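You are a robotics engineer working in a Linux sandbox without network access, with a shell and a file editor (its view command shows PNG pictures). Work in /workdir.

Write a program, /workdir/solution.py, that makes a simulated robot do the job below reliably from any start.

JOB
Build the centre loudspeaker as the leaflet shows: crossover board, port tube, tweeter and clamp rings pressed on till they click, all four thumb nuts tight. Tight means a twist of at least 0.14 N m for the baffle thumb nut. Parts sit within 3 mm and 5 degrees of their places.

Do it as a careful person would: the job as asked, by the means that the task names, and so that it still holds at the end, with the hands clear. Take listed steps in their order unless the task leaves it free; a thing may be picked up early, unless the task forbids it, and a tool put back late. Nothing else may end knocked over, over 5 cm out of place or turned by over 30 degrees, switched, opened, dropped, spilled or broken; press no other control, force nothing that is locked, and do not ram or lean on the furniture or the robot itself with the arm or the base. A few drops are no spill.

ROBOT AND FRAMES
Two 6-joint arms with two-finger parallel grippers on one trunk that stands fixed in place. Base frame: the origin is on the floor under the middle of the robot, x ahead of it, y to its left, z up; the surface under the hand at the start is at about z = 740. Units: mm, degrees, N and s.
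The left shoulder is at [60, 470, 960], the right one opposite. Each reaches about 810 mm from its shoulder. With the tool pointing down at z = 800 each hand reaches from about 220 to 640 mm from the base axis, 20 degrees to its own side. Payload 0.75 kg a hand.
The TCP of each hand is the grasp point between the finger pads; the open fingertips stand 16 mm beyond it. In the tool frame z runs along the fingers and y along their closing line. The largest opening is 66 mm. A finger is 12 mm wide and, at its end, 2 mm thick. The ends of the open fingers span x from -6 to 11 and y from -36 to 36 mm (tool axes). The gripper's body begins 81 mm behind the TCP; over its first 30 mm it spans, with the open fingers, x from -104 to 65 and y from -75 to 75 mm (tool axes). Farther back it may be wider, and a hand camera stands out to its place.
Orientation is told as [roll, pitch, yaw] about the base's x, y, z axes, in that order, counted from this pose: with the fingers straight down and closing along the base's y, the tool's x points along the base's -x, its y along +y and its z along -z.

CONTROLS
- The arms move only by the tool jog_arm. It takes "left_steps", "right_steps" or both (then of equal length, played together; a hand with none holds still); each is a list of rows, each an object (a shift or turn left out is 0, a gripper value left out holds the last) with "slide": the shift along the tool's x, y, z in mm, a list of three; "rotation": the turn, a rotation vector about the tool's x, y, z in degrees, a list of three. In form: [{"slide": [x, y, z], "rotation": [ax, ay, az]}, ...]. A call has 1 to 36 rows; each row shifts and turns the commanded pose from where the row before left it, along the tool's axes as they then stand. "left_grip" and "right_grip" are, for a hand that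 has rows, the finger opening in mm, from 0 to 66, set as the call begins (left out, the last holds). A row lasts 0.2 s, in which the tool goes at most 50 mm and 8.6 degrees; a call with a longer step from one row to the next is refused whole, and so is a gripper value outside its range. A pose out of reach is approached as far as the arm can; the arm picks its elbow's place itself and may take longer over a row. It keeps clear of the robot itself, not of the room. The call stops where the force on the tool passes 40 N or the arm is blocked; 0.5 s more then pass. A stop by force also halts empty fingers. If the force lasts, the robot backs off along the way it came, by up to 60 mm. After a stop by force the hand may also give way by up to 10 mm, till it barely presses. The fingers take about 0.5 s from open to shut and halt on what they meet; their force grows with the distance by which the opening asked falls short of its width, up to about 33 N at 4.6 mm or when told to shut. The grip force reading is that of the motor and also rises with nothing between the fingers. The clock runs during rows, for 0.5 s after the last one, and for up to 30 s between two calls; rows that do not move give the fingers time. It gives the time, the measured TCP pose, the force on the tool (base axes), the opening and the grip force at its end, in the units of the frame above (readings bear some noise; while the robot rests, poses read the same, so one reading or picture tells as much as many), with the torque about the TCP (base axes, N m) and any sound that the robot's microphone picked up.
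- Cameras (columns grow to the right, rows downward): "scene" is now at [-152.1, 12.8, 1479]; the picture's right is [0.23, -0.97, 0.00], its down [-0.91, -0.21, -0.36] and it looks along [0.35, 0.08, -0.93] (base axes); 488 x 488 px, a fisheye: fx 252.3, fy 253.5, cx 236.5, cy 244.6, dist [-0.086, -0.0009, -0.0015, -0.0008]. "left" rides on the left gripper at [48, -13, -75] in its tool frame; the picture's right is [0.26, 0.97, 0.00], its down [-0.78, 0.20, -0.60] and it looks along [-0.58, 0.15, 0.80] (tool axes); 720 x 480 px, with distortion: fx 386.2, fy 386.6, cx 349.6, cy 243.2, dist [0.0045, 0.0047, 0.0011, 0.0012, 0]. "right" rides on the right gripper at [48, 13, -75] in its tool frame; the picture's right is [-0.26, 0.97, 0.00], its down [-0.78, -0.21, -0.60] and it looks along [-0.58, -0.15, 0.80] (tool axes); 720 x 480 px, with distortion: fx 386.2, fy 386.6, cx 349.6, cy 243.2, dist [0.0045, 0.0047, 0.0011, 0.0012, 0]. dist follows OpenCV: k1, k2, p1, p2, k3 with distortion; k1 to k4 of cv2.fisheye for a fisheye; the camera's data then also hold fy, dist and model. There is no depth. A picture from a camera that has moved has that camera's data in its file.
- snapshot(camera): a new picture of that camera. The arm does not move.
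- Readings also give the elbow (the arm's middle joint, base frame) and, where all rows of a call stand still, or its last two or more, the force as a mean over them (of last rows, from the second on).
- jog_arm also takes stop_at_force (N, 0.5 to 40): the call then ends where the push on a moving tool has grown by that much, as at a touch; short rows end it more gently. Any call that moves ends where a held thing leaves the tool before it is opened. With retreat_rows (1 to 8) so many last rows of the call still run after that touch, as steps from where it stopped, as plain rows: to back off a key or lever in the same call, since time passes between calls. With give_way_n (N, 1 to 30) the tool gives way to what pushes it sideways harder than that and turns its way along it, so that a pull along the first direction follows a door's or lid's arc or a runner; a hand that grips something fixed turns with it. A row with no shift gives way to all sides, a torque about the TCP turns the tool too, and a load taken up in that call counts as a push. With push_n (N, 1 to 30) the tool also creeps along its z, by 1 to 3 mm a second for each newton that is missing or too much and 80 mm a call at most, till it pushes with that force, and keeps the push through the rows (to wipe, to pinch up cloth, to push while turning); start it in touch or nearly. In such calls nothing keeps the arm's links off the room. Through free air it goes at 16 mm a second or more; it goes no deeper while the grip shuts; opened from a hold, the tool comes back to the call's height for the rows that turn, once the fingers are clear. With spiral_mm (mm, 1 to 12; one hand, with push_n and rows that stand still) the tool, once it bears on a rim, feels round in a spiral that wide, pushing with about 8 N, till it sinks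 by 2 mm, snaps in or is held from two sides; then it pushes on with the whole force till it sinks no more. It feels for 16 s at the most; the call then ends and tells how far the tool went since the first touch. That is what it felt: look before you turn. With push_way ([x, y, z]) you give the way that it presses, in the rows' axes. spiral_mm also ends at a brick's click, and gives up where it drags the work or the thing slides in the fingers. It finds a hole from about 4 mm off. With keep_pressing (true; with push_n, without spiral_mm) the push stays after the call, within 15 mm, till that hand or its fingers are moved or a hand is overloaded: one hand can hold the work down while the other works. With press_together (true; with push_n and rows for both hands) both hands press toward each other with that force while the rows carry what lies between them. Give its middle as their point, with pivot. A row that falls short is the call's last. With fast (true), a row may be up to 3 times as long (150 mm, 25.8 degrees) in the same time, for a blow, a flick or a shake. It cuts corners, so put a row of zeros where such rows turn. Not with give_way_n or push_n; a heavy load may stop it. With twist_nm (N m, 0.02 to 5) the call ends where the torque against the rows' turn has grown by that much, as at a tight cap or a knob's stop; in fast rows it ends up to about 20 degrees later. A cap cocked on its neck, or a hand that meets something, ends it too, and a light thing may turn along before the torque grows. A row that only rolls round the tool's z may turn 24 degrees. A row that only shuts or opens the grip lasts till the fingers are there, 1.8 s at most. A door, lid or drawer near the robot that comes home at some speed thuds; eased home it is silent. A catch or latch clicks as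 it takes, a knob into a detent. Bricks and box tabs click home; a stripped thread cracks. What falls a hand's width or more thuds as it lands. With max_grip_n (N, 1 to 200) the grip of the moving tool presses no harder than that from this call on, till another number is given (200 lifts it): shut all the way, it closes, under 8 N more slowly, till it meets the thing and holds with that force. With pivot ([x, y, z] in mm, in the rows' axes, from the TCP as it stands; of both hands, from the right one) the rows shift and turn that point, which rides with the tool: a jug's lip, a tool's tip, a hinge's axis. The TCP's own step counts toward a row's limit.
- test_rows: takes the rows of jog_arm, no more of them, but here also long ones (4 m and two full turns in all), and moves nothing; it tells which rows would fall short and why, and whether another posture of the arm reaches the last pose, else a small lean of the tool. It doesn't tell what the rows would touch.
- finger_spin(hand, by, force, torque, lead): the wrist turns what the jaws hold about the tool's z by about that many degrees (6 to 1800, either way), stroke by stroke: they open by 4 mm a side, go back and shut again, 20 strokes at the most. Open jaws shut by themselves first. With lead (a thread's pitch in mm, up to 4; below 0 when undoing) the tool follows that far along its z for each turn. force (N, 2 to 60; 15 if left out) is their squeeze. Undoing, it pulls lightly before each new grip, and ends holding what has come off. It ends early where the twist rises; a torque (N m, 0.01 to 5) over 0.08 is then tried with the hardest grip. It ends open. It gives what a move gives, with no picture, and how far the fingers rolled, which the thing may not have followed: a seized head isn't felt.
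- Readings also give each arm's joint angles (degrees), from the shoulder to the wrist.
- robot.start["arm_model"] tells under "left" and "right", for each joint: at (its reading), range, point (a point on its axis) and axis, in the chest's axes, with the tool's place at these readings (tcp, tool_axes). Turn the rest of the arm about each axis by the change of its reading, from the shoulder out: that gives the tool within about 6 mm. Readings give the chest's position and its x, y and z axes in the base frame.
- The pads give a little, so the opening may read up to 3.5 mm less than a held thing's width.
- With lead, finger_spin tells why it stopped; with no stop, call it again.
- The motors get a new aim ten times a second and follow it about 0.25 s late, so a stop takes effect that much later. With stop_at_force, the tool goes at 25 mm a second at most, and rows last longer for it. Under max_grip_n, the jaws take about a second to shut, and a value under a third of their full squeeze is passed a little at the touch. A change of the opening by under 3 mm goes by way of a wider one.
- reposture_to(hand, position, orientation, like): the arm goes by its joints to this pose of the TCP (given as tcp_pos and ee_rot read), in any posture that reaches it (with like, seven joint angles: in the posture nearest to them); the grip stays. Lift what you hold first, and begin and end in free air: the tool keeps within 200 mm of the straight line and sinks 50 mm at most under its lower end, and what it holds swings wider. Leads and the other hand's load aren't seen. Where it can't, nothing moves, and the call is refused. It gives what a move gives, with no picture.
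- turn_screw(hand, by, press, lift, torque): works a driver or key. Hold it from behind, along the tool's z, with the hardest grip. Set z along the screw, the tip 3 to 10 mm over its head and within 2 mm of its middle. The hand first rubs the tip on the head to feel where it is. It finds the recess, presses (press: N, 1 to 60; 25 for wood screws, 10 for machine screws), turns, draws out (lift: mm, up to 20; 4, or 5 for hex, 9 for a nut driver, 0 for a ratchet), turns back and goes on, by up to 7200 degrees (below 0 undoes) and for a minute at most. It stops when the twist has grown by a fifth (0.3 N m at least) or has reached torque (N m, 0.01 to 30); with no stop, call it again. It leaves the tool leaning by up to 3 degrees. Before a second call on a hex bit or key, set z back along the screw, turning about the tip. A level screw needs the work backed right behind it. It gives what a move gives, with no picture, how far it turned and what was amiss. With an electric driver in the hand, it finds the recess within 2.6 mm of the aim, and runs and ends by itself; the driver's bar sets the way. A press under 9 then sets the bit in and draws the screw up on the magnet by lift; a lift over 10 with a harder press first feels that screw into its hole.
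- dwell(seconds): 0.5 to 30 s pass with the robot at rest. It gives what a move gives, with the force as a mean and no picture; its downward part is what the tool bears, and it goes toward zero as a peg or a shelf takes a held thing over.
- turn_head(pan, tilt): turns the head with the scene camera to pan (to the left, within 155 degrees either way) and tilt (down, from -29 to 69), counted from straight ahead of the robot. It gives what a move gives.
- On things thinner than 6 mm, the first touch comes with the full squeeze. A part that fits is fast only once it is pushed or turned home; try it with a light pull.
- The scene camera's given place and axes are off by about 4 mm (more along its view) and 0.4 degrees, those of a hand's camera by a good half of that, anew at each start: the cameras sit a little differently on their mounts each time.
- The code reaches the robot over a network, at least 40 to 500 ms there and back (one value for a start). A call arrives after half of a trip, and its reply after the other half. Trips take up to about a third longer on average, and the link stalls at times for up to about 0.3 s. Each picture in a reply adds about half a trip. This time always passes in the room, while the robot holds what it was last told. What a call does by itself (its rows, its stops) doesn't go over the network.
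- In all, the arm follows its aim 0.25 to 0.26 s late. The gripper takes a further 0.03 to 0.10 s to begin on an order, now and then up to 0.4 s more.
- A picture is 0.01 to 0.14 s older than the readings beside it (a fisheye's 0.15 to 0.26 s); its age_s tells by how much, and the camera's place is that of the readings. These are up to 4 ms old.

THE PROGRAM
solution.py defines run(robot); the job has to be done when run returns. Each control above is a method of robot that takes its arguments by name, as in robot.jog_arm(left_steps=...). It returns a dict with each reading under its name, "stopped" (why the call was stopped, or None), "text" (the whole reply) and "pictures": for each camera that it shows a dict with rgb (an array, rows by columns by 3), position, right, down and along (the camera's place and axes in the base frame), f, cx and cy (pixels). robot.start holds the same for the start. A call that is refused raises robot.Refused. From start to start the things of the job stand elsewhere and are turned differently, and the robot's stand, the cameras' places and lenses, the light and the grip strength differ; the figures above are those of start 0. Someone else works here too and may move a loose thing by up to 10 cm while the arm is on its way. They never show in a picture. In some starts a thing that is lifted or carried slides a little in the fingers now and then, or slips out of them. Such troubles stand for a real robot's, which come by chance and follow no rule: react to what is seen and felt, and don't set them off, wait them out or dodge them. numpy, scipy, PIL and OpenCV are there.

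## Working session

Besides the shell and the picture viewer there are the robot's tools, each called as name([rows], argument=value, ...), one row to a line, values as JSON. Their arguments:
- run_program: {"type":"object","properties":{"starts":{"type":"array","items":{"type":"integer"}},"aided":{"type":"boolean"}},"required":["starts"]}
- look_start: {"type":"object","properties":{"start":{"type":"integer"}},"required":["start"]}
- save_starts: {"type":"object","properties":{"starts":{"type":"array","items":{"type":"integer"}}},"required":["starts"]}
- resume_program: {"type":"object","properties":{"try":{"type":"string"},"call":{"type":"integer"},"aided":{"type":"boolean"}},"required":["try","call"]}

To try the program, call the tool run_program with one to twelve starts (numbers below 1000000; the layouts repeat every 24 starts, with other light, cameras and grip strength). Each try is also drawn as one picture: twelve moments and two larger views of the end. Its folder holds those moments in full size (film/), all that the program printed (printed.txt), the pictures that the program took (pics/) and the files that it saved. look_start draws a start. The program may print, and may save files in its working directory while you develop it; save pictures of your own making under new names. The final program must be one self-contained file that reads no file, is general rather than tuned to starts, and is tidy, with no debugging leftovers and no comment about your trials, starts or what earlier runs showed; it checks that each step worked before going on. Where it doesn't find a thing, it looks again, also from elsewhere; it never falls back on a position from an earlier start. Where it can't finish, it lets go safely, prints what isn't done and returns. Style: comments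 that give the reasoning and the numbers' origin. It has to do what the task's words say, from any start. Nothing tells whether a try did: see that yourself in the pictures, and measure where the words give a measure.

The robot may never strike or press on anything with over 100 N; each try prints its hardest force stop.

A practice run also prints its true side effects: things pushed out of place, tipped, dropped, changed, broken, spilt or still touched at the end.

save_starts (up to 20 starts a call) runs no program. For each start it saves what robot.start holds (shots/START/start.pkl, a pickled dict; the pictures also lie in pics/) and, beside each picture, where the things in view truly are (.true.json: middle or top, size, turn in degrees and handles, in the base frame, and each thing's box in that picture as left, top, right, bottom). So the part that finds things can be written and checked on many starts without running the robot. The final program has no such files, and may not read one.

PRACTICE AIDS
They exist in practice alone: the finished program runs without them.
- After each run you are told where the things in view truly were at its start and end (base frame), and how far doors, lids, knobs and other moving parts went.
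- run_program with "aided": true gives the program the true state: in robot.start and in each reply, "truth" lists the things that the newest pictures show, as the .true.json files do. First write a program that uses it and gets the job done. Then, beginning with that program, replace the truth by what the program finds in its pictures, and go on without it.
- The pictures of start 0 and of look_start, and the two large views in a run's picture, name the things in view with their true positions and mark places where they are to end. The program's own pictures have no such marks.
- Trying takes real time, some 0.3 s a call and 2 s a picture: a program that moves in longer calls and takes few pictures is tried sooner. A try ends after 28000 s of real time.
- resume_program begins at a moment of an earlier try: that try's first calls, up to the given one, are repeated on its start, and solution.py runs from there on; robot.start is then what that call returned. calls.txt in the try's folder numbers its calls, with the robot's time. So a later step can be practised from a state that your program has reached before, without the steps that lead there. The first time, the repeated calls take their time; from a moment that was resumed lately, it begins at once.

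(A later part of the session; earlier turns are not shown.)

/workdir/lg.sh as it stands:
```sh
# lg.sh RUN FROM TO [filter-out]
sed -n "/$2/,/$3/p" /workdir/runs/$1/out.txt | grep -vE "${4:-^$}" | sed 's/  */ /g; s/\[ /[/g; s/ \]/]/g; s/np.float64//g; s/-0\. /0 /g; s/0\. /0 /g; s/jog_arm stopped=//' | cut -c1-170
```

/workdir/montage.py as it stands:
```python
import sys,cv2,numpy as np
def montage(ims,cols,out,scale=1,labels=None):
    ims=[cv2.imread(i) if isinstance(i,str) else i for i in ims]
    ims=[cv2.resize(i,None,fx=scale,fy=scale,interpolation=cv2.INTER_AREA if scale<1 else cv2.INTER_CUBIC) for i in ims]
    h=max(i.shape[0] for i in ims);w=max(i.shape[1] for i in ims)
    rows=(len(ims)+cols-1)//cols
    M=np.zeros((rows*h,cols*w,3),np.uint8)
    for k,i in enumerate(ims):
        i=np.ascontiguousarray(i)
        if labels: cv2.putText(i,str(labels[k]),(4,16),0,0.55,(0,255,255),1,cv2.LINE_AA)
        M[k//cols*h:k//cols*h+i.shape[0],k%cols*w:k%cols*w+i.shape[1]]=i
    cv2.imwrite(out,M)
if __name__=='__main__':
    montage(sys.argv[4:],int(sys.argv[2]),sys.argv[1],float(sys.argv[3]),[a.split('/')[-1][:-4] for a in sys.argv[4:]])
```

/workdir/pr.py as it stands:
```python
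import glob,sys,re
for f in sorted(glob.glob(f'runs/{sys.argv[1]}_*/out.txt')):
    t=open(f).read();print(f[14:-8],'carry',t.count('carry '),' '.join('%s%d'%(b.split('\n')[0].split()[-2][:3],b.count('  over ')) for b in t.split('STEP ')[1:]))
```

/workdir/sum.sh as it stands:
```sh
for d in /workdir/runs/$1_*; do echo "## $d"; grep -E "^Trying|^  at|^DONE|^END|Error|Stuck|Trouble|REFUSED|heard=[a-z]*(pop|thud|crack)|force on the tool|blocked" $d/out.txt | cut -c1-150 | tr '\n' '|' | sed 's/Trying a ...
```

run_program(starts=[14,26,28,30,31,33,34,35,39,43], aided=true)

```text
start 14: the program ran to its end; ended at 2151 s after 1185 calls; force stops 0; side effects: none; picture: runs/025_start14/film.png
truly, at the start (base frame, mm): speaker cabinet middle [450.0, -30.0, 788.0], turned -90.0 degrees; window brace middle [472.0, 232.0, 778.0], turned -1.0 degrees; front baffle middle [441.0, 373.0, 762.0], turned -1.0 degrees; felt pad middle [330.0, 234.0, 757.0], turned -1.0 degrees; felt pad middle [405.0, 233.0, 757.0], turned -1.0 degrees; woofer middle [443.0, -329.0, 767.0], turned -132.0 degrees; woofer middle [417.0, -240.0, 767.0], turned -40.0 degrees; crossover board middle [290.0, 84.0, 751.0], turned -4.0 degrees; tweeter middle [403.0, -500.0, 752.0], turned 26.0 degrees; port tube middle [615.0, -493.0, 767.0], turned -123.0 degrees; clamp ring middle [289.0, -103.0, 746.0], turned -41.0 degrees; clamp ring middle [321.0, -414.0, 752.0], turned 126.0 degrees; baffle thumb nut middle [364.0, -108.0, 747.0], turned 2.0 degrees; baffle thumb nut middle [570.0, -384.0, 750.0], turned -86.0 degrees; baffle thumb nut middle [622.0, -347.0, 747.0], turned -138.0 degrees; baffle thumb nut middle [328.0, -529.0, 747.0], turned 138.0 degrees
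truly, at the end (base frame, mm): speaker cabinet middle [288.0, -18.0, 788.0], turned -91.0 degrees; window brace middle [290.0, 52.0, 781.0], turned 89.0 degrees; front baffle middle [288.0, -24.0, 819.0], turned -91.0 degrees; felt pad middle [289.0, 10.0, 760.0], turned 89.0 degrees; woofer middle [286.0, -97.0, 811.0], turned -117.0 degrees; woofer middle [290.0, 23.0, 811.0], turned -11.0 degrees; crossover board middle [287.0, -54.0, 765.0], turned -91.0 degrees; tweeter middle [288.0, -38.0, 821.0], turned 88.0 degrees; port tube middle [291.0, 80.0, 806.0], turned -80.0 degrees; clamp ring middle [286.0, -98.0, 830.0], turned -43.0 degrees; clamp ring middle [289.0, 22.0, 830.0], turned 170.0 degrees; baffle thumb nut middle [246.0, 111.0, 831.0], turned 21.0 degrees; baffle thumb nut middle [334.0, 109.0, 831.0], turned -107.0 degrees; blue gig t-shirt middle [392.0, 699.0, 793.0], its own corners (two of the hem, then the upper outer ends) [[482.0, 669.0, 742.0], [437.0, 687.0, 741.0], [468.0, 759.0, 755.0], [470.0, 737.0, 742.0]], the middle of its top edge [350.0, 698.0, 838.0], 10% lying open; orange plug middle [300.0, -671.0, 746.0], turned -175.0 degrees; orange plug middle [340.0, -671.0, 746.0], turned -80.0 degrees

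start 26: the program ran to its end; ended at 2494 s after 1288 calls; force stops 0; side effects: none; picture: runs/025_start26/film.png
truly, at the start (base frame, mm): speaker cabinet middle [493.0, -56.0, 788.0], turned -167.0 degrees; window brace middle [520.0, 282.0, 778.0], turned -3.0 degrees; front baffle middle [496.0, 423.0, 762.0], turned -3.0 degrees; felt pad middle [375.0, 104.0, 751.0], turned 69.0 degrees; felt pad middle [424.0, 304.0, 757.0], turned 134.0 degrees; woofer middle [703.0, -341.0, 761.0], turned -170.0 degrees; woofer middle [681.0, -238.0, 761.0], turned 177.0 degrees; crossover board middle [610.0, 98.0, 751.0], turned 146.0 degrees; tweeter middle [442.0, -314.0, 758.0], turned -108.0 degrees; port tube middle [313.0, -190.0, 767.0], turned -163.0 degrees; clamp ring middle [489.0, 126.0, 746.0], turned -153.0 degrees; clamp ring middle [602.0, -490.0, 746.0], turned -42.0 degrees; baffle thumb nut middle [486.0, -258.0, 753.0], turned -96.0 degrees; baffle thumb nut middle [447.0, -461.0, 747.0], turned 126.0 degrees; speaker driver tray middle [470.0, -290.0, 746.0], turned -90.0 degrees; orange plug middle [390.0, -621.0, 746.0], turned -80.0 degrees
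truly, at the end (base frame, mm): speaker cabinet middle [329.0, -15.0, 788.0], turned -92.0 degrees; front baffle middle [330.0, -21.0, 819.0], turned -92.0 degrees; woofer middle [332.0, 24.0, 811.0], turned -53.0 degrees; woofer middle [327.0, -95.0, 811.0], turned -51.0 degrees; tweeter middle [329.0, -35.0, 821.0], turned -20.0 degrees; port tube middle [334.0, 83.0, 806.0], turned -1.0 degrees; clamp ring middle [327.0, -95.0, 830.0], turned 144.0 degrees; clamp ring middle [332.0, 25.0, 830.0], turned 16.0 degrees; orange plug middle [350.0, -621.0, 746.0], turned -175.0 degrees; orange plug middle [390.0, -621.0, 746.0], turned -80.0 degrees; red plug middle [424.0, -621.0, 746.0], turned -6.0 degrees; blue gig t-shirt middle [442.0, 749.0, 793.0], its own corners (two of the hem, then the upper outer ends) [[532.0, 719.0, 742.0], [487.0, 737.0, 741.0], [518.0, 809.0, 755.0], [520.0, 787.0, 742.0]], the middle of its top edge [400.0, 748.0, 838.0], 10% lying open; red plug middle [464.0, -621.0, 746.0], turned -144.0 degrees; yellow plug middle [498.0, -621.0, 746.0], turned -175.0 degrees; orange lead middle [370.0, -763.0, 742.0]; yellow plug middle [538.0, -621.0, 746.0], turned -80.0 degrees

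start 28: the program ran to its end; ended at 2828 s after 1426 calls; force stops 0; side effects: none; picture: runs/025_start28/film.png
truly, at the start (base frame, mm): speaker cabinet middle [508.0, 146.0, 788.0], turned -88.0 degrees; window brace middle [501.0, 429.0, 778.0], turned -1.0 degrees; front baffle middle [470.0, 570.0, 762.0], turned -1.0 degrees; felt pad middle [355.0, 211.0, 751.0], turned -6.0 degrees; felt pad middle [567.0, 441.0, 757.0], turned 98.0 degrees; woofer middle [631.0, 66.0, 761.0], turned -172.0 degrees; woofer middle [538.0, -221.0, 767.0], turned -113.0 degrees; crossover board middle [627.0, 274.0, 751.0], turned -102.0 degrees; tweeter middle [397.0, 4.0, 752.0], turned -105.0 degrees; port tube middle [381.0, -242.0, 773.0], turned -160.0 degrees; clamp ring middle [381.0, -86.0, 752.0], turned 74.0 degrees; clamp ring middle [621.0, -25.0, 746.0], turned 98.0 degrees; baffle thumb nut middle [650.0, 175.0, 747.0], turned -56.0 degrees; baffle thumb nut middle [361.0, 75.0, 747.0], turned 136.0 degrees; baffle thumb nut middle [644.0, -133.0, 747.0], turned 179.0 degrees; speaker driver tray middle [458.0, -168.0, 746.0], turned -92.0 degrees
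truly, at the end (base frame, mm): speaker cabinet middle [361.0, 199.0, 788.0], turned -85.0 degrees; front baffle middle [362.0, 193.0, 819.0], turned -85.0 degrees; woofer middle [358.0, 238.0, 811.0], turned 118.0 degrees; woofer middle [369.0, 119.0, 811.0], turned -94.0 degrees; tweeter middle [363.0, 179.0, 821.0], turned -85.0 degrees; port tube middle [353.0, 296.0, 806.0], turned -111.0 degrees; clamp ring middle [358.0, 238.0, 830.0], turned 94.0 degrees; clamp ring middle [368.0, 119.0, 830.0], turned 66.0 degrees; baffle thumb nut middle [417.0, 63.0, 831.0], turned 86.0 degrees; baffle thumb nut middle [329.0, 55.0, 831.0], turned 74.0 degrees; orange plug middle [350.0, -471.0, 746.0], turned -175.0 degrees; orange plug middle [390.0, -471.0, 746.0], turned -80.0 degrees; orange lead middle [370.0, -613.0, 742.0]; red plug middle [424.0, -471.0, 746.0], turned -6.0 degrees; red lead middle [444.0, -613.0, 742.0]; red plug middle [464.0, -471.0, 746.0], turned -144.0 degrees

start 30: the program ran to its end; ended at 3178 s after 1785 calls; force stops 0; side effects: none; picture: runs/025_start30/film.png
truly, at the start (base frame, mm): speaker cabinet middle [504.0, 85.0, 788.0], turned 91.0 degrees; window brace middle [509.0, 334.0, 778.0], turned 1.0 degrees; front baffle middle [475.0, 474.0, 762.0], turned 1.0 degrees; felt pad middle [360.0, 189.0, 751.0], turned 134.0 degrees; felt pad middle [423.0, 349.0, 757.0], turned 121.0 degrees; woofer middle [345.0, 43.0, 761.0], turned -29.0 degrees; woofer middle [309.0, -332.0, 761.0], turned -106.0 degrees; crossover board middle [644.0, 126.0, 751.0], turned -104.0 degrees; tweeter middle [390.0, -423.0, 752.0], turned 4.0 degrees; port tube middle [438.0, -248.0, 773.0], turned 100.0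 degrees; clamp ring middle [539.0, -434.0, 746.0], turned 148.0 degrees; clamp ring middle [717.0, -308.0, 746.0], turned -4.0 degrees; baffle thumb nut middle [414.0, 65.0, 747.0], turned 16.0 degrees; baffle thumb nut middle [613.0, -10.0, 747.0], turned -89.0 degrees; baffle thumb nut middle [619.0, -429.0, 747.0], turned 19.0 degrees; baffle thumb nut middle [457.0, -427.0, 747.0], turned -178.0 degrees
truly, at the end (base frame, mm): speaker cabinet middle [389.0, 78.0, 788.0], turned 70.0 degrees; front baffle middle [392.0, 84.0, 819.0], turned 70.0 degrees; woofer middle [376.0, 41.0, 811.0], turned -18.0 degrees; woofer middle [418.0, 153.0, 811.0], turned -141.0 degrees; tweeter middle [397.0, 97.0, 821.0], turned 133.0 degrees; port tube middle [356.0, -14.0, 806.0], turned 128.0 degrees; clamp ring middle [376.0, 41.0, 830.0], turned 112.0 degrees; clamp ring middle [418.0, 153.0, 830.0], turned 85.0 degrees; baffle thumb nut middle [479.0, 195.0, 831.0], turned 74.0 degrees; orange plug middle [350.0, -571.0, 746.0], turned -175.0 degrees; orange plug middle [390.0, -571.0, 746.0], turned -80.0 degrees; red plug middle [424.0, -571.0, 746.0], turned -6.0 degrees; red plug middle [464.0, -571.0, 746.0], turned -144.0 degrees; orange lead middle [370.0, -713.0, 742.0]; yellow plug middle [498.0, -571.0, 746.0], turned -175.0 degrees; speaker panel tray middle [476.0, 399.0, 749.0], turned -89.0 degrees

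start 31: the program ran to its end; ended at 3206 s after 1670 calls; force stops 0; side effects: none; picture: runs/025_start31/film.png
truly, at the start (base frame, mm): speaker cabinet middle [505.0, 162.0, 788.0], turned -89.0 degrees; window brace middle [512.0, 430.0, 778.0], turned 0.0 degrees; front baffle middle [480.0, 570.0, 762.0], turned 0.0 degrees; felt pad middle [419.0, 448.0, 757.0], turned -94.0 degrees; felt pad middle [386.0, 255.0, 751.0], turned -158.0 degrees; woofer middle [701.0, -167.0, 761.0], turned -26.0 degrees; woofer middle [606.0, -315.0, 761.0], turned 155.0 degrees; crossover board middle [585.0, 460.0, 757.0], turned 82.0 degrees; tweeter middle [479.0, -180.0, 758.0], turned 22.0 degrees; port tube middle [619.0, 101.0, 767.0], turned 58.0 degrees; clamp ring middle [318.0, 106.0, 746.0], turned 143.0 degrees; clamp ring middle [479.0, -347.0, 746.0], turned -145.0 degrees; baffle thumb nut middle [399.0, 53.0, 747.0], turned 76.0 degrees; baffle thumb nut middle [386.0, 146.0, 747.0], turned -173.0 degrees; baffle thumb nut middle [392.0, -310.0, 747.0], turned -116.0 degrees; baffle thumb nut middle [292.0, -101.0, 747.0], turned -147.0 degrees
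truly, at the end (base frame, mm): speaker cabinet middle [343.0, 189.0, 788.0], turned -94.0 degrees; front baffle middle [343.0, 183.0, 819.0], turned -95.0 degrees; woofer middle [347.0, 228.0, 811.0], turned -164.0 degrees; woofer middle [337.0, 109.0, 811.0], turned 166.0 degrees; tweeter middle [342.0, 169.0, 821.0], turned -164.0 degrees; port tube middle [351.0, 286.0, 806.0], turned -109.0 degrees; clamp ring middle [347.0, 229.0, 830.0], turned -178.0 degrees; clamp ring middle [337.0, 109.0, 830.0], turned 3.0 degrees; baffle thumb nut middle [376.0, 46.0, 831.0], turned 15.0 degrees; baffle thumb nut middle [288.0, 53.0, 831.0], turned 24.0 degrees; orange plug middle [350.0, -471.0, 746.0], turned -175.0 degrees; orange lead middle [370.0, -613.0, 742.0]; orange plug middle [390.0, -471.0, 746.0], turned -80.0 degrees; red plug middle [424.0, -471.0, 746.0], turned -6.0 degrees; red lead middle [444.0, -613.0, 742.0]; speaker panel tray middle [480.0, 495.0, 749.0], turned -90.0 degrees

start 33: the program ran to its end; ended at 2919 s after 1398 calls; force stops 0; side effects: none; picture: runs/025_start33/film.png
truly, at the start (base frame, mm): speaker cabinet middle [541.0, 27.0, 788.0], turned -61.0 degrees; window brace middle [524.0, 285.0, 778.0], turned -1.0 degrees; front baffle middle [494.0, 426.0, 762.0], turned -1.0 degrees; felt pad middle [382.0, 287.0, 757.0], turned -1.0 degrees; felt pad middle [457.0, 286.0, 757.0], turned -1.0 degrees; woofer middle [494.0, -200.0, 767.0], turned -138.0 degrees; woofer middle [745.0, -343.0, 761.0], turned -89.0 degrees; crossover board middle [355.0, 74.0, 751.0], turned 11.0 degrees; tweeter middle [662.0, -271.0, 752.0], turned -57.0 degrees; port tube middle [469.0, -458.0, 767.0],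 turned 34.0 degrees; clamp ring middle [361.0, -319.0, 752.0], turned 91.0 degrees; clamp ring middle [379.0, -229.0, 752.0], turned 82.0 degrees; baffle thumb nut middle [390.0, -396.0, 753.0], turned 155.0 degrees; baffle thumb nut middle [672.0, -166.0, 747.0], turned 51.0 degrees; baffle thumb nut middle [312.0, -15.0, 747.0], turned -68.0 degrees; baffle thumb nut middle [357.0, -111.0, 747.0], turned 32.0 degrees
truly, at the end (base frame, mm): speaker cabinet middle [385.0, 18.0, 788.0], turned -87.0 degrees; front baffle middle [386.0, 11.0, 819.0], turned -87.0 degrees; felt pad middle [384.0, 46.0, 760.0], turned 92.0 degrees; woofer middle [383.0, 57.0, 811.0], turned 150.0 degrees; woofer middle [389.0, -63.0, 811.0], turned 49.0 degrees; crossover board middle [387.0, -18.0, 765.0], turned -87.0 degrees; tweeter middle [386.0, -3.0, 821.0], turned -68.0 degrees; port tube middle [380.0, 115.0, 806.0], turned 112.0 degrees; clamp ring middle [383.0, 57.0, 830.0], turned -74.0 degrees; clamp ring middle [389.0, -63.0, 830.0], turned 101.0 degrees; baffle thumb nut middle [422.0, 148.0, 831.0], turned 150.0 degrees; orange plug middle [350.0, -621.0, 746.0], turned -175.0 degrees; orange plug middle [390.0, -621.0, 746.0], turned -80.0 degrees; red plug middle [424.0, -621.0, 746.0], turned -6.0 degrees; red plug middle [464.0, -621.0, 746.0], turned -144.0 degrees; blue gig t-shirt middle [442.0, 749.0, 793.0], its own corners (two of the hem, then the upper outer ends) [[532.0, 719.0, 742.0], [487.0, 737.0, 741.0], [518.0, 809.0, 755.0], [520.0, 787.0, 742.0]], the middle of its top edge [400.0, 748.0, 838.0], 10% lying open

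start 34: the program ran to its end; ended at 3096 s after 1592 calls; force stops 0; side effects: none; picture: runs/025_start34/film.png
truly, at the start (base frame, mm): speaker cabinet middle [484.0, 68.0, 788.0], turned -94.0 degrees; window brace middle [516.0, 338.0, 778.0], turned 2.0 degrees; front baffle middle [480.0, 477.0, 762.0], turned 2.0 degrees; felt pad middle [449.0, 311.0, 757.0], turned -62.0 degrees; felt pad middle [606.0, 126.0, 751.0], turned 29.0 degrees; woofer middle [477.0, -201.0, 767.0], turned -160.0 degrees; woofer middle [317.0, -403.0, 761.0], turned 129.0 degrees; crossover board middle [368.0, 131.0, 751.0], turned 172.0 degrees; tweeter middle [306.0, -147.0, 752.0], turned -16.0 degrees; port tube middle [398.0, -438.0, 767.0], turned 28.0 degrees; clamp ring middle [341.0, 27.0, 746.0], turned 122.0 degrees; clamp ring middle [689.0, -273.0, 746.0], turned -114.0 degrees; baffle thumb nut middle [642.0, -389.0, 747.0], turned -30.0 degrees; baffle thumb nut middle [472.0, -399.0, 747.0], turned 6.0 degrees; baffle thumb nut middle [339.0, -61.0, 747.0], turned -137.0 degrees; speaker driver tray middle [470.0, -240.0, 746.0], turned -90.0 degrees
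truly, at the end (base frame, mm): speaker cabinet middle [341.0, 54.0, 788.0], turned -90.0 degrees; front baffle middle [341.0, 48.0, 819.0], turned -91.0 degrees; woofer middle [342.0, 94.0, 811.0], turned 154.0 degrees; woofer middle [340.0, -26.0, 811.0], turned 174.0 degrees; tweeter middle [341.0, 34.0, 821.0], turned 136.0 degrees; port tube middle [342.0, 152.0, 806.0], turned 102.0 degrees; clamp ring middle [341.0, 94.0, 830.0], turned -108.0 degrees; clamp ring middle [340.0, -26.0, 830.0], turned -10.0 degrees; baffle thumb nut middle [383.0, -86.0, 831.0], turned 157.0 degrees; orange plug middle [350.0, -571.0, 746.0], turned -175.0 degrees; orange plug middle [390.0, -571.0, 746.0], turned -80.0 degrees; red plug middle [424.0, -571.0, 746.0], turned -6.0 degrees; red plug middle [464.0, -571.0, 746.0], turned -144.0 degrees; orange lead middle [370.0, -713.0, 742.0]; yellow plug middle [498.0, -571.0, 746.0], turned -175.0 degrees; speaker panel tray middle [482.0, 402.0, 749.0], turned -88.0 degrees

start 35: the program ran to its end; ended at 630 s after 266 calls; force stops 0; side effects: none; picture: runs/025_start35/film.png
truly, at the start (base frame, mm): speaker cabinet middle [414.0, 130.0, 788.0], turned -31.0 degrees; window brace middle [476.0, 378.0, 778.0], turned 4.0 degrees; front baffle middle [433.0, 515.0, 762.0], turned 4.0 degrees; felt pad middle [335.0, 367.0, 757.0], turned 4.0 degrees; felt pad middle [409.0, 373.0, 757.0], turned 4.0 degrees; woofer middle [502.0, -152.0, 767.0], turned -148.0 degrees; woofer middle [638.0, -216.0, 761.0], turned -8.0 degrees; crossover board middle [551.0, 390.0, 757.0], turned 12.0 degrees; tweeter middle [341.0, -165.0, 758.0], turned -26.0 degrees; port tube middle [562.0, -375.0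, 767.0], turned -72.0 degrees; clamp ring middle [415.0, -112.0, 752.0], turned -90.0 degrees; clamp ring middle [415.0, -200.0, 752.0], turned -90.0 degrees; baffle thumb nut middle [365.0, -380.0, 747.0], turned -165.0 degrees; baffle thumb nut middle [566.0, -25.0, 747.0], turned -46.0 degrees; baffle thumb nut middle [357.0, -291.0, 753.0], turned 34.0 degrees; speaker driver tray middle [420.0, -190.0, 746.0], turned -90.0 degrees
truly, at the end (base frame, mm): speaker cabinet middle [413.0, 131.0, 788.0], turned -31.0 degrees; window brace middle [354.0, 166.0, 781.0], turned -31.0 degrees; front baffle middle [433.0, 515.0, 762.0], turned 4.0 degrees; felt pad middle [335.0, 367.0, 757.0], turned 4.0 degrees; felt pad middle [409.0, 373.0, 757.0], turned 4.0 degrees; woofer middle [502.0, -152.0, 767.0], turned -148.0 degrees; woofer middle [638.0, -216.0, 761.0], turned -8.0 degrees; crossover board middle [443.0, 112.0, 765.0], turned -31.0 degrees; tweeter middle [341.0, -165.0, 758.0], turned -26.0 degrees; port tube middle [562.0, -375.0, 767.0], turned -72.0 degrees; clamp ring middle [415.0, -112.0, 752.0], turned -90.0 degrees; clamp ring middle [415.0, -200.0, 752.0], turned -90.0 degrees; baffle thumb nut middle [365.0, -380.0, 747.0], turned -165.0 degrees; baffle thumb nut middle [306.0, -26.0, 747.0], turned -66.0 degrees; baffle thumb nut middle [357.0, -291.0, 753.0], turned 34.0 degrees; orange plug middle [300.0, -521.0, 746.0], turned -175.0 degrees

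start 39: the program ran to its end; ended at 2583 s after 1222 calls; force stops 2, the hardest at 40 N; side effects: none; picture: runs/025_start39/film.png
truly, at the start (base frame, mm): speaker cabinet middle [450.0, 70.0, 788.0], turned -90.0 degrees; window brace middle [449.0, 327.0, 778.0], turned 3.0 degrees; front baffle middle [409.0, 465.0, 762.0], turned 3.0 degrees; felt pad middle [307.0, 319.0, 757.0], turned 3.0 degrees; felt pad middle [382.0, 323.0, 757.0], turned 3.0 degrees; woofer middle [404.0, -147.0, 767.0], turned -138.0 degrees; woofer middle [460.0, -260.0, 767.0], turned 20.0 degrees; crossover board middle [335.0, 162.0, 751.0], turned 70.0 degrees; tweeter middle [330.0, -243.0, 758.0], turned 172.0 degrees; port tube middle [308.0, -427.0, 767.0], turned 77.0 degrees; clamp ring middle [387.0, -448.0, 746.0], turned 78.0 degrees; clamp ring middle [314.0, 8.0, 746.0], turned 129.0 degrees; baffle thumb nut middle [315.0, 94.0, 747.0], turned -15.0 degrees; speaker driver tray middle [420.0, -240.0, 746.0], turned -90.0 degrees; speaker panel tray middle [414.0, 390.0, 749.0], turned -87.0 degrees; orange plug middle [340.0, -571.0, 746.0], turned -80.0 degrees
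truly, at the end (base frame, mm): speaker cabinet middle [290.0, 51.0, 788.0], turned -91.0 degrees; front baffle middle [290.0, 45.0, 819.0], turned -91.0 degrees; woofer middle [291.0, 91.0, 811.0], turned 40.0 degrees; woofer middle [289.0, -28.0, 811.0], turned 48.0 degrees; tweeter middle [290.0, 31.0, 821.0], turned -174.0 degrees; port tube middle [292.0, 149.0, 806.0], turned 122.0 degrees; clamp ring middle [289.0, -29.0, 830.0], turned 135.0 degrees; clamp ring middle [291.0, 91.0, 830.0], turned -52.0 degrees; baffle thumb nut middle [336.0, 179.0, 831.0], turned 153.0 degrees; baffle thumb nut middle [331.0, -89.0, 831.0], turned 71.0 degrees; orange plug middle [300.0, -571.0, 746.0], turned -175.0 degrees; orange plug middle [340.0, -571.0, 746.0], turned -80.0 degrees; red plug middle [374.0, -571.0, 746.0], turned -6.0 degrees; red plug middle [414.0, -571.0, 746.0], turned -144.0 degrees; yellow plug middle [448.0, -571.0, 746.0], turned -175.0 degrees; orange lead middle [320.0, -713.0, 742.0]

start 43: the program ran to its end; ended at 2067 s after 1077 calls; force stops 0; side effects: none; picture: runs/025_start43/film.png
truly, at the start (base frame, mm): speaker cabinet middle [500.0, 170.0, 788.0], turned -90.0 degrees; window brace middle [512.0, 430.0, 778.0], turned 0.0 degrees; front baffle middle [480.0, 570.0, 762.0], turned 0.0 degrees; felt pad middle [370.0, 430.0, 757.0], turned 0.0 degrees; felt pad middle [445.0, 430.0, 757.0], turned 0.0 degrees; woofer middle [359.0, -49.0, 767.0], turned -144.0 degrees; woofer middle [625.0, 92.0, 761.0], turned 53.0 degrees; crossover board middle [376.0, 290.0, 751.0], turned -34.0 degrees; tweeter middle [646.0, -73.0, 752.0], turned -177.0 degrees; port tube middle [690.0, -281.0,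 767.0], turned 132.0 degrees; clamp ring middle [376.0, 179.0, 746.0], turned -41.0 degrees; clamp ring middle [677.0, -178.0, 746.0], turned 20.0 degrees; baffle thumb nut middle [439.0, -340.0, 747.0], turned -93.0 degrees; baffle thumb nut middle [554.0, -152.0, 753.0], turned 171.0 degrees; baffle thumb nut middle [283.0, -193.0, 747.0], turned 161.0 degrees; baffle thumb nut middle [325.0, 99.0, 747.0], turned -145.0 degrees
truly, at the end (base frame, mm): speaker cabinet middle [374.0, 207.0, 788.0], turned -93.0 degrees; front baffle middle [373.0, 201.0, 819.0], turned -93.0 degrees; felt pad middle [366.0, 106.0, 760.0], turned 87.0 degrees; woofer middle [359.0, -49.0, 767.0], turned -144.0 degrees; woofer middle [625.0, 92.0, 761.0], turned 53.0 degrees; crossover board middle [372.0, 171.0, 765.0], turned -93.0 degrees; tweeter middle [735.0, -91.0, 752.0], turned -179.0 degrees; port tube middle [690.0, -281.0, 767.0], turned 132.0 degrees; clamp ring middle [617.0, 308.0, 746.0], turned -21.0 degrees; clamp ring middle [677.0, -178.0, 746.0], turned 20.0 degrees; baffle thumb nut middle [322.0, 70.0, 831.0], turned 37.0 degrees; speaker driver tray middle [470.0, -140.0, 746.0], turned -90.0 degrees; speaker panel tray middle [480.0, 496.0, 749.0], turned -90.0 degrees; red plug middle [464.0, -471.0, 746.0], turned -144.0 degrees; red plug middle [424.0, -471.0, 746.0], turned -6.0 degrees; speaker leaflet middle [794.0, 169.0, 873.0], turned -88.0 degrees
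```

```bash
cd /workdir; sh sum.sh 025 | grep -v '^$' | sed 's#/workdir/runs/##'; python3 pr.py 025
```

```text
## 025_start14
the woofer slipped out of the fingers. @ 1081|DONE|END calls 1185 MB 305 real 2090 cpu 157|
STEP clamp ring 1152
## 025_start26
the cabinet is no longer where it stood. @ 963|DONE|END calls 1288 MB 309 real 2259 cpu 165|
STEP clamp ring 1233
## 025_start28
the thumb nut is not between the fingers. @ 621|the thumb nut is not between the fingers. @ 895|the clamp ring does not go in. @ 1307|DONE|END calls 1426 MB 307 real 2858 cpu 181|
STEP clamp ring 1163
## 025_start30
the fingers do not get round the window brace. @ 245|the fingers do not get round the window brace. @ 256|the felt pad is no longer where it lay. @ 304|the cabinet is no longer where it stood. @ 552|the thumb nut is not between the fingers. @ 1246|DONE|END calls 1785 MB 319 real 2877 cpu 181|
STEP clamp ring 1725
## 025_start31
the thumb nut is not between the fingers. @ 522|the thumb nut is not between the fingers. @ 639|the thumb nut is not between the fingers. @ 866|the thumb nut is not between the fingers. @ 969|the thumb nut is not between the fingers. @ 1199|the tweeter did not go all the way in. @ 1417|the woofer is no longer where it lay. @ 1509|DONE|END calls 1670 MB 316 real 2826 cpu 183|
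STEP clamp ring 1617
## 025_start33
the cabinet is no longer where it stood. @ 537|DONE|END calls 1398 MB 310 real 2558 cpu 174|
STEP clamp ring 1373
## 025_start34
the thumb nut is not between the fingers. @ 579|the cabinet is no longer where it stood. @ 772|the thumb nut is not between the fingers. @ 1157|the clamp ring has been moved. @ 1253|the woofer is no longer where it lay. @ 1445|DONE|END calls 1592 MB 316 real 2740 cpu 179|
STEP clamp ring 1557
## 025_start35
    raise Stuck(f"no hand gets the {kind.name} to its place")|<run_path>.Stuck: no hand gets the felt pad to its place|END calls 266 MB 391 real 791 cpu 173|
STEP felt pad 266
## 025_start39
  [255] jog_arm stopped=stopped in row 2 (left hand): the force on the tool passed its limit at 40 N (the readings are from after the  heard=None|  [256] jog_arm stopped=stopped in row 2 (left hand): the force on the tool passed its limit at 40 N (the readings are from after the  heard=None|the fingers do not get round the felt pad. @ 258|the fingers do not get round the felt pad. @ 269|the fingers do not get round the woofer. @ 1083|DONE|END calls 1222 MB 305 real 2286 cpu 159|
STEP clamp ring 1185
## 025_start43
the tweeter is no longer where it lay. @ 1069|    raise Stuck(f"no hand gets the {kind.name} to its place")|<run_path>.Stuck: no hand gets the tweeter to its place|END calls 1077 MB 291 real 1968 cpu 142|
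STEP tweeter 1066
14 carry 7 boa1 bra1 pad1 pad1 baf1 nut2 nut1 nut2 nut1 twe1 tub1 woo1 woo1 rin1 rin1
26 carry 9 boa1 bra2 pad1 pad1 baf1 nut1 nut6 nut5 nut1 twe2 tub1 woo1 woo1 rin1 rin1
28 carry 8 boa1 bra1 pad1 pad1 baf1 nut1 nut6 nut1 nut1 twe1 tub1 woo1 woo1 rin1 rin20
30 carry 9 boa1 bra3 pad1 pad1 baf1 nut2 nut1 nut1 nut1 twe1 tub1 woo1 woo1 rin1 rin1
31 carry 8 boa1 bra1 pad1 pad1 baf1 nut1 nut2 nut2 nut1 twe2 tub1 woo1 woo1 rin1 rin1
33 carry 9 boa1 bra2 pad1 pad1 baf1 nut1 nut1 nut2 nut1 twe2 tub1 woo1 woo1 rin1 rin1
34 carry 9 boa1 bra1 pad1 pad1 baf1 nut2 nut2 nut2 nut1 twe1 tub1 woo1 woo1 rin1 rin1
35 carry 0 boa1 bra5 pad0
39 carry 7 boa1 bra1 pad1 pad1 baf1 nut1 nut1 nut1 nut1 twe3 tub1 woo1 woo1 rin1 rin1
43 carry 6 boa1 bra1 pad1 pad1 baf1 nut1 nut2 nut1 nut2 twe0
```

```bash
cd /workdir && cat > at.sh <<'E'
# at.sh RUN CALL BEFORE AFTER
grep -B$3 -A$4 "^  at $2\$" /workdir/runs/$1/out.txt | sed 's/  */ /g; s/\[ /[/g; s/ \]/]/g; s/jog_arm stopped=//' | cut -c1-${5:-120}
E
sh at.sh 025_start39 258 8 14; sh at.sh 025_start39 1083 5 4;  sh at.sh 025_start30 245 5 10; python3 show.py 025_start39 3 0.55 247-262
```

```text
STEP felt pad 247
 watch 0.93 93 [1. 0.8 -0.4 0.2] 249
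 watch 0.07 7 [-0. 0.4 -0.1 0.1] 252
 watch 0.54 61 [-12.6 -7.7 0.1 -0.] 252
 [255] stopped in row 2 (left hand): the force on the tool passed its limit at 40 N (the readings are from after the hea
 [256] stopped in row 2 (left hand): the force on the tool passed its limit at 40 N (the readings are from after the hea
 pick felt pad left lean 0 gap 62 miss [-4.9 3.1 -10.6] 256
Trying again: the fingers do not get round the felt pad.
 at 258
 watch 0.99 110 [3.2 -0.4 -0.4 0.] 260
 watch 0.97 109 [0.3 -0.2 -0.2 -0.] 263
 pick felt pad left lean 0 gap 62 miss [1. -0.4 4.3] 267
Trying again: the fingers do not get round the felt pad.
 at 269
 watch 0.95 98 [-8. -0.7 -0.6 2.1] 271
 watch 0.92 95 [0.2 -0.1 -0.2 -0.1] 274
 pick felt pad left lean 0 gap 62 miss [0.8 0.2 1.] 278
 hold 0.46 0.94 88 gap 39.0 [0.5 -0. -1.3 0.1 -0. 0.2] 281
 hold 0.97 0.97 90 gap 39.0 [-0. 0. 0.2 -0.1 -0.2 0.1] 283
 cab 0.96 118 [-0.1 -0.2 0.1 0.1]
 hold 0.92 0.92 86 gap 39.0 285
 cab 0.86 103 [0.1 0. 0. 0.1]
 over 4 [-0. 0.3 68.2 -0. 0.1 -0.1]
 hold 0.80 0.80 227 gap 52.8 1066
 watch 0.84 251 [-0.3 -0.1 0. 0.] 1074
 watch 0.81 248 [0.1 -0.1 0.1 0.] 1077
 pick woofer left lean 0 gap 66.0 miss [1.4 -2. 4.4] 1081
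Trying again: the fingers do not get round the woofer.
 at 1083
 watch 0.84 250 [-0. 0.1 0.1 0.] 1085
 watch 0.83 255 [0. -0.2 -0.1 -0.] 1088
 pick woofer left lean 0 gap 66.0 miss [-0. 0.6 0.2] 1092
 hold 0.26 0.79 223 gap 52.4 [0.5 0.1 0.2 0.1 0.1 0.] 1095
 watch 0.31 56 [-1.2 2. -0.1 1.1] 239
 watch 0.36 56 [-1.4 10.3 -0.1 1.3] 239
 watch 0.74 114 [1.2 0.6 -2.7 -0.6] 239
 pick window brace left lean 12 gap 30 miss [2.7 -1.1 6.5] 243
Trying again: the fingers do not get round the window brace.
 at 245
 watch 0.41 66 [1.9 -1.8 0.1 1.1] 247
 watch 0.44 68 [1.5 -6.4 0. 1.5] 247
 watch 0.68 106 [-1.4 -1.7 4.5 -0.] 247
 watch 0.43 76 [3.7 -0.6 -0. 0.9] 250
 watch 0.52 81 [4.1 -9. -0.1 0.8] 250
 pick window brace left lean 8 gap 30 miss [-3.8 0.5 -9.7] 254
Trying again: the fingers do not get round the window brace.
 at 256
 watch 0.51 82 [3.9 7. 0. -1.8] 258
 watch 0.41 75 [0. 0.1 0. 0.6] 261
4
```

View /workdir/tmp/m.png

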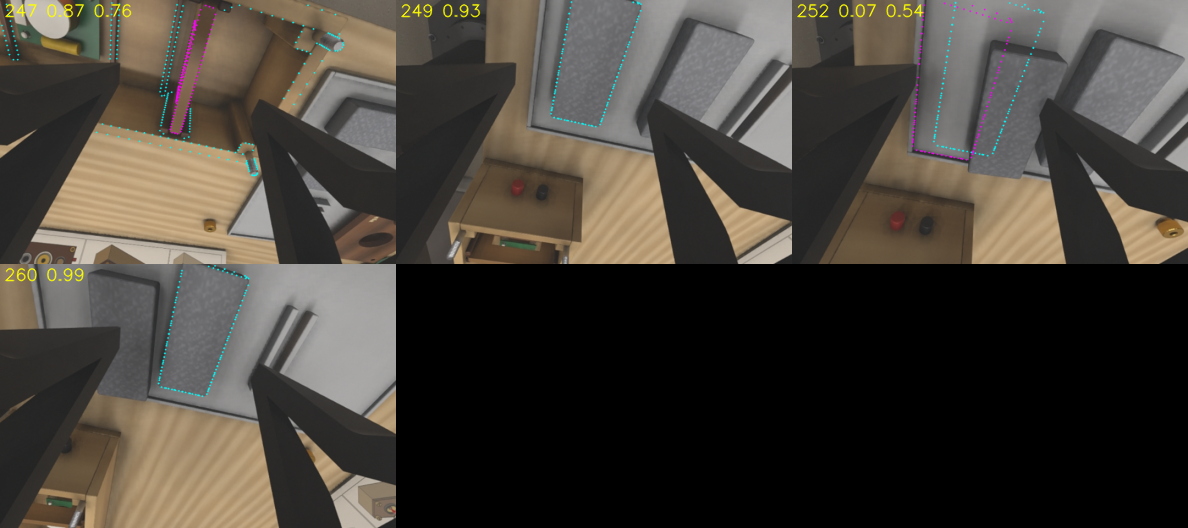

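```bash
cd /workdir && sh at.sh 025_start30 256 0 12 | tail -10; sh lg.sh 025_start30 "STEP window" "pick" ; grep -E "window brace +\[" runs/025_start30/out.txt; python3 show.py 025_start30 3 0.55 235-262; python3 - <<'E'
import glob,re,numpy as np
M=[];W={}
for f in glob.glob('/workdir/runs/02[45]*/out.txt'):
    t=open(f).read()
    for m in re.finditer(r'watch (\S+) \d+ \[(.*)\] \d+\n  watch (\S+) \d+ \[(.*)\] \d+\n  pick (.*) (left|right) lean (\d+) .*miss \[(.*)\]',t):
        M.append([float(x) for x in m[8].split()]);W.setdefault(m[5],[]).append((float(m[1]),float(m[3]),np.hypot(*[float(x) for x in m[4].split()[:2]])))
M=np.array(M);np.set_printoptions(precision=2,suppress=True);print(len(M),np.percentile(M[:,2],[0,2,10,50,90,95,98,100]),np.percentile(np.hypot(*M.T[:2]),[50,90,98]))
for k,v in W.items(): v=np.array(v);print(k,len(v),np.sort(v[:,0])[:5],np.sort(v[:,1])[:5],np.median(v[:,1]),np.sort(v[:,2])[-3:])
E
```

```text
 watch 0.55 101 [-8.6 -2.5 0.1 0.2] 261
 pick window brace left lean 8 gap 30 miss [-0.1 0.5 0.1] 265
 hold 0.21 0.94 68 gap 7.0 [-5.7 0.8 2.1 -0.7 7.9 -0.2] 268
 hold 0.89 0.94 66 gap 7.0 [-0.1 0.1 0.1 -0.1 0.4 0.1] 270
 cab 0.90 297 [-0.2 0.2 -0.5 -0.2]
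 hold 0.90 0.90 63 gap 7.0 272
 cab 0.93 240 [-0.1 -0.3 0.2 0.]
 over 2.5 [0.7 0.1 66.8 -0. -0.2 -0.1]
 lower 58 [-2.4 -0.4 60.3 -0.2 0.4 -0.1] [3. -6. 6.] 278
 lower 52 [-4. -1. 59.2 -0.3 0.8 -0.1] [4. -11. 14.] 279
STEP window brace 234
 watch 0.77 119 [-1.7 7.9 0 0.4] 236
 watch 0.31 56 [-1.2 2. -0.1 1.1] 239
 watch 0.36 56 [-1.4 10.3 -0.1 1.3] 239
 watch 0.74 114 [1.2 0.6 -2.7 -0.6] 239
 pick window brace left lean 12 gap 30 miss [2.7 -1.1 6.5] 243
  window brace     [504. 344. 778.] tilt 0 ('err', array([-5.4, 10.4, -0.3]), 0, 0.6)
6
389 [-9.7  -1.4  -0.6   0.4   1.52  1.9   2.82  6.5 ] [0.72 1.53 2.18]
felt pad 55 [0.65 0.84 0.85 0.85 0.86] [0.67 0.77 0.84 0.85 0.86] 0.95 [0.85 0.92 1.  ]
port tube 27 [0.68 0.82 0.82 0.84 0.85] [0.61 0.72 0.78 0.79 0.8 ] 0.87 [0.36 0.5  0.51]
thumb nut 116 [0.41 0.45 0.61 0.65 0.66] [0.55 0.57 0.58 0.66 0.68] 0.81 [0.95 3.97 4.05]
crossover board 29 [0.96 0.97 0.97 0.98 0.98] [0.78 0.91 0.92 0.92 0.93] 0.98 [0.45 0.5  1.08]
window brace 21 [0.36 0.41 0.43 0.67 0.72] [0.52 0.55 0.58 0.69 0.74] 0.87 [1.34 8.96 9.89]
baffle 17 [0.97 0.98 0.99 0.99 0.99] [0.95 0.97 0.98 0.98 0.99] 0.99 [0.41 0.42 0.51]
tweeter 23 [0.76 0.83 0.83 0.84 0.85] [0.74 0.75 0.78 0.78 0.79] 0.87 [0.36 0.42 0.58]
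woofer 48 [0.62 0.67 0.73 0.74 0.76] [0.59 0.63 0.65 0.75 0.78] 0.82 [0.45 0.5  1.3 ]
clamp ring 53 [0.41 0.82 0.83 0.85 0.86] [0.81 0.81 0.81 0.83 0.83] 0.91 [0.64 1.   2.31]
```

View /workdir/tmp/m.png

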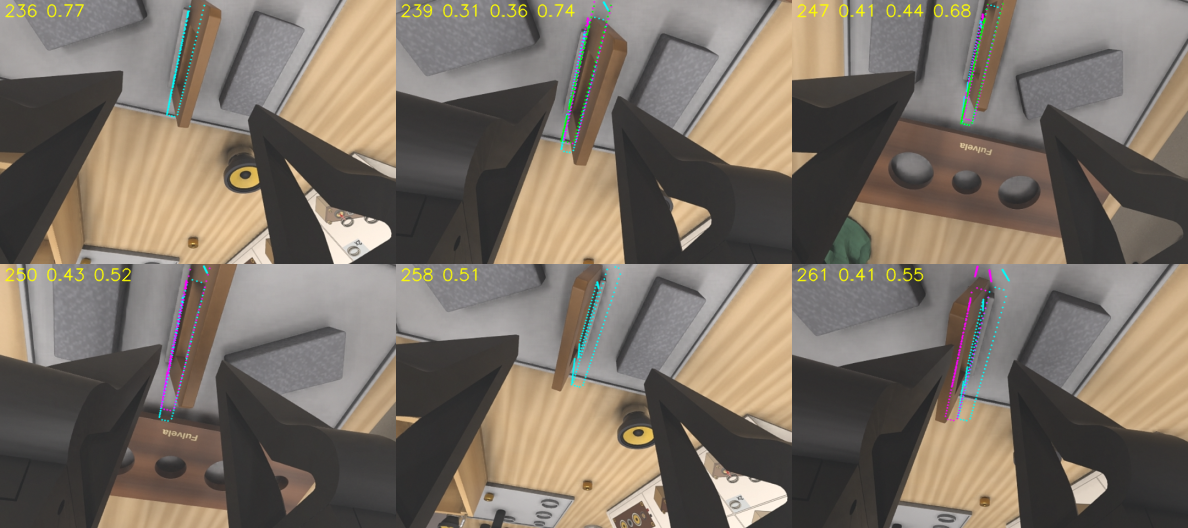

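```bash
cd /workdir && sed -n 1,62p src/b_shapes.py; sed -n '/def edges/,$p' src/b_shapes.py; sed -n '/def match/,/def fit/p;/^def response/,/^def cov/p' src/d_view.py; grep -h "close window" runs/02[45]*/out.txt | cut -c1-140; grep -hE "^  window brace +\[" runs/02[345]*/out.txt | sed 's/.*array//' | tr -s ' ' | tr '\n' ' '
```

```text
# ----------------------------------------------------------------------------
# Shapes: the edges by which a thing is known, and the solids that hide them.
# ----------------------------------------------------------------------------

# How the colour changes across an edge, going away from the face that it
# bounds, as weights on red, green and blue. ANY takes a change of any kind.
ANY = (0.0, 0.0, 0.0)
DARK = (0.34, 0.33, 0.33)
LIGHT = (-0.34, -0.33, -0.33)
PALE = (0.0, -0.2, -0.8)
GREY = (0.9, 0.0, -0.8)
GREEN = (1.0, -0.2, 0.0)
YELLOW = (-0.5, -0.5, 0.0)
DULL = (1.0, 0.2, -0.2)


class Shape:
    """Edge samples and convex solids of a thing, in its own frame.

    A sample holds a point, its tangent, the outward direction, a colour, and
    whether it is a square corner that only shows as part of the silhouette.
    """

    def __init__(self, step=3.0):
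        self.step = step
        self.samples = np.zeros((0, 13))
        self.boxes = []
        self.cones = []
        self.flanks = []

    @staticmethod
    def _rows(points, tangent, outward, colour, corner):
        parts = [np.broadcast_to(np.asarray(part, float), points.shape)
                 for part in (points, tangent, outward, colour)]
        return np.column_stack(parts + [np.full(len(points), float(corner))])

    def _line_rows(self, start, end, outward, colour, step=None, corner=False):
        start, way = np.array(start, float), np.subtract(end, start)
        count = max(1, int(norm(way) / (step or self.step) + 0.37))
        along = (np.arange(count)[:, None] + 1) / (count + 1)
        return self._rows(start + along * way, unit(way), outward, colour, corner)

    def line(self, start, end, outward, colour=ANY, step=None, corner=False):
        self.samples = np.vstack([self.samples, self._line_rows(
            start, end, outward, colour, step, corner)])

    def circle(self, centre, radius, colour=ANY, step=None, facing=0):
        """A level circle round a disc of that colour.

        facing is 1 or -1 for the silhouette of a solid's top or bottom.
        """
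        count = max(12, int(2 * np.pi * radius / (step or self.step)))
        angle = np.arange(count) * 2 * np.pi / count
        out = np.c_[np.cos(angle), np.sin(angle), np.zeros(count)]
        self.samples = np.vstack([self.samples, self._rows(
            centre + radius * out, np.cross(EZ, out), out + facing * EZ, colour,
            facing != 0)])

    def rectangle(self, xs, ys, z, colour=ANY, step=None):
        for x, y, sign in zip(sorted(xs), sorted(ys), (-1, 1)):
            self.line((x, ys[0], z), (x, ys[1], z), sign * EX, colour, step)
            self.line((xs[0], y, z), (xs[1], y, z), sign * EY, colour, step)
    def edges(self, eye):
        """The edge samples that can be seen from a point."""
        point, tangent, outward = np.split(self.samples[:, :9], 3, axis=1)
        grazed = (np.abs((outward * (eye - point)).sum(1))
                  < np.abs((np.cross(tangent, outward) * (eye - point)).sum(1)))
        rows = [self.samples[grazed | (self.samples[:, 12] == 0)]]
        for (centre, zs, radii), colour in self.flanks:
            to_eye = eye[:2] - centre
            slope = (radii[1] - radii[0]) / (zs[1] - zs[0])
            cosine = (radii[0] + slope * (eye[2] - zs[0])) / norm(to_eye)
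            if abs(cosine) < 0.98:
                for sign in (-1, 1):
                    out = rz(heading(to_eye)
                             + sign * np.degrees(np.arccos(cosine)))[:3, 0]
                    rows.append(self._line_rows(
                        *(np.r_[centre, z] + r * out for z, r in zip(zs, radii)),
                        out, colour, min(self.step, 2.0)))
        rows = np.vstack(rows)
        return rows[~self.hides(rows[:, :3], eye)]


    def match(self, pixels, normal, colour, reach):
        """Offsets along the normals to the likeliest edges, and their worth."""
        steps = np.arange(-reach - 2, reach + 3)
        profile = 0
        for aside in (-1, 0, 1):
            where = (pixels + aside * normal[:, ::-1] * (1, -1))[:, None] \
                + steps[:, None] * normal[:, None]
            profile = profile + cv2.remap(
                self.rgb, where.astype(np.float32), None, cv2.INTER_LINEAR,
                borderMode=cv2.BORDER_REPLICATE) / 3
        slope = response((profile[:, 2:] - profile[:, :-2]) / 2, colour[:, None])
        before, here, after = slope[:, :-2], slope[:, 1:-1], slope[:, 2:]
        # The grain of the wood stays under a contrast of about 1 % a pixel.
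        contrast = here / (profile[:, 2:-2].mean(2) + 25)
        offsets = steps[2:-2] + 0.5 * (before - after) / np.minimum(
            before - 2 * here + after, -1e-6)
        worth = np.clip((contrast - 0.008) / 0.03, 0, 1)
        worth *= (here >= before) & (here > after) & self.sees(
            pixels[:, None] + steps[2:-2, None] * normal[:, None])
        liking = (worth * np.clip(contrast, 0, 0.15) ** 0.5
                  / (1 + (1.5 * steps[2:-2] / reach) ** 2))
        best = np.arange(len(pixels)), liking.argmax(1)
        return np.where(worth[best] > 0, offsets[best], 0), worth[best]

    def fit(self, shape, pose, spread, cover=(), prior=None,
def response(slope, colour):
    """Strength of colour slopes in the sense that their edges should have."""
    return np.where(colour.any(-1), (slope * colour).sum(-1),
                    np.sqrt((slope ** 2).mean(-1)))


def covariance(spread):
([-3.6, -0.2, 0.1]), 0, 0.0) ([ 2.8, -1.3, -0.1]), 0, -0.1) ([ 2.9, -1. , -0.6]), 0, 0.1) ([-1.4, -0.2, -0.3]), 0, -0.2) ([-2.7, 3.9, 0. ]), 0, 0.1) ([ 4.7, -2.7, -0.3]), 0, -0.3) ([-7.2, 10.2, -0.3]), 0, 0.9) ([4. , 1.8, 0.1]), 0, 0.0) ([-3.8, 0.7, -0. ]), 0, 0.1) ([-5.7, 0.1, 0.2]), 0, 0.3) ([ 3. , -1.5, -0.2]), 0, 0.0) ([ 0.5, 1.6, -0.1]), 0, 0.7) ([-0.7, -0.3, -0.2]), 0, 0.1) ([-0.5, 5.9, -0.4]), 0, -0.0) ([-1.4, -2.9, -0.2]), 0, -0.2) ([3.7, 2.4, 0.1]), 0, 0.1) ([-1.4, -0.1, -0.1]), 0, 0.3) ([-2.4, -2. , -0.3]), 0, -0.1) ([ 2.8, -2.5, -0.1]), 0, -0.2) ([-5.4, 10.4, -0.3]), 0, 0.6) ([-4.4, 6.5, -0.1]), 0, 0.6) ([-4.7, 0.8, 0.2]), 0, 0.4) ([ 1.9, 0.6, -0. ]), 0, -0.1) ([ 2.1, 0.1, -0.1]), 0, 0.2) ([-2.7, 0.4, 0.2]), 0, 0.1) ([ 6.8, -3.5, -0.2]), 0, -0.8) 
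```

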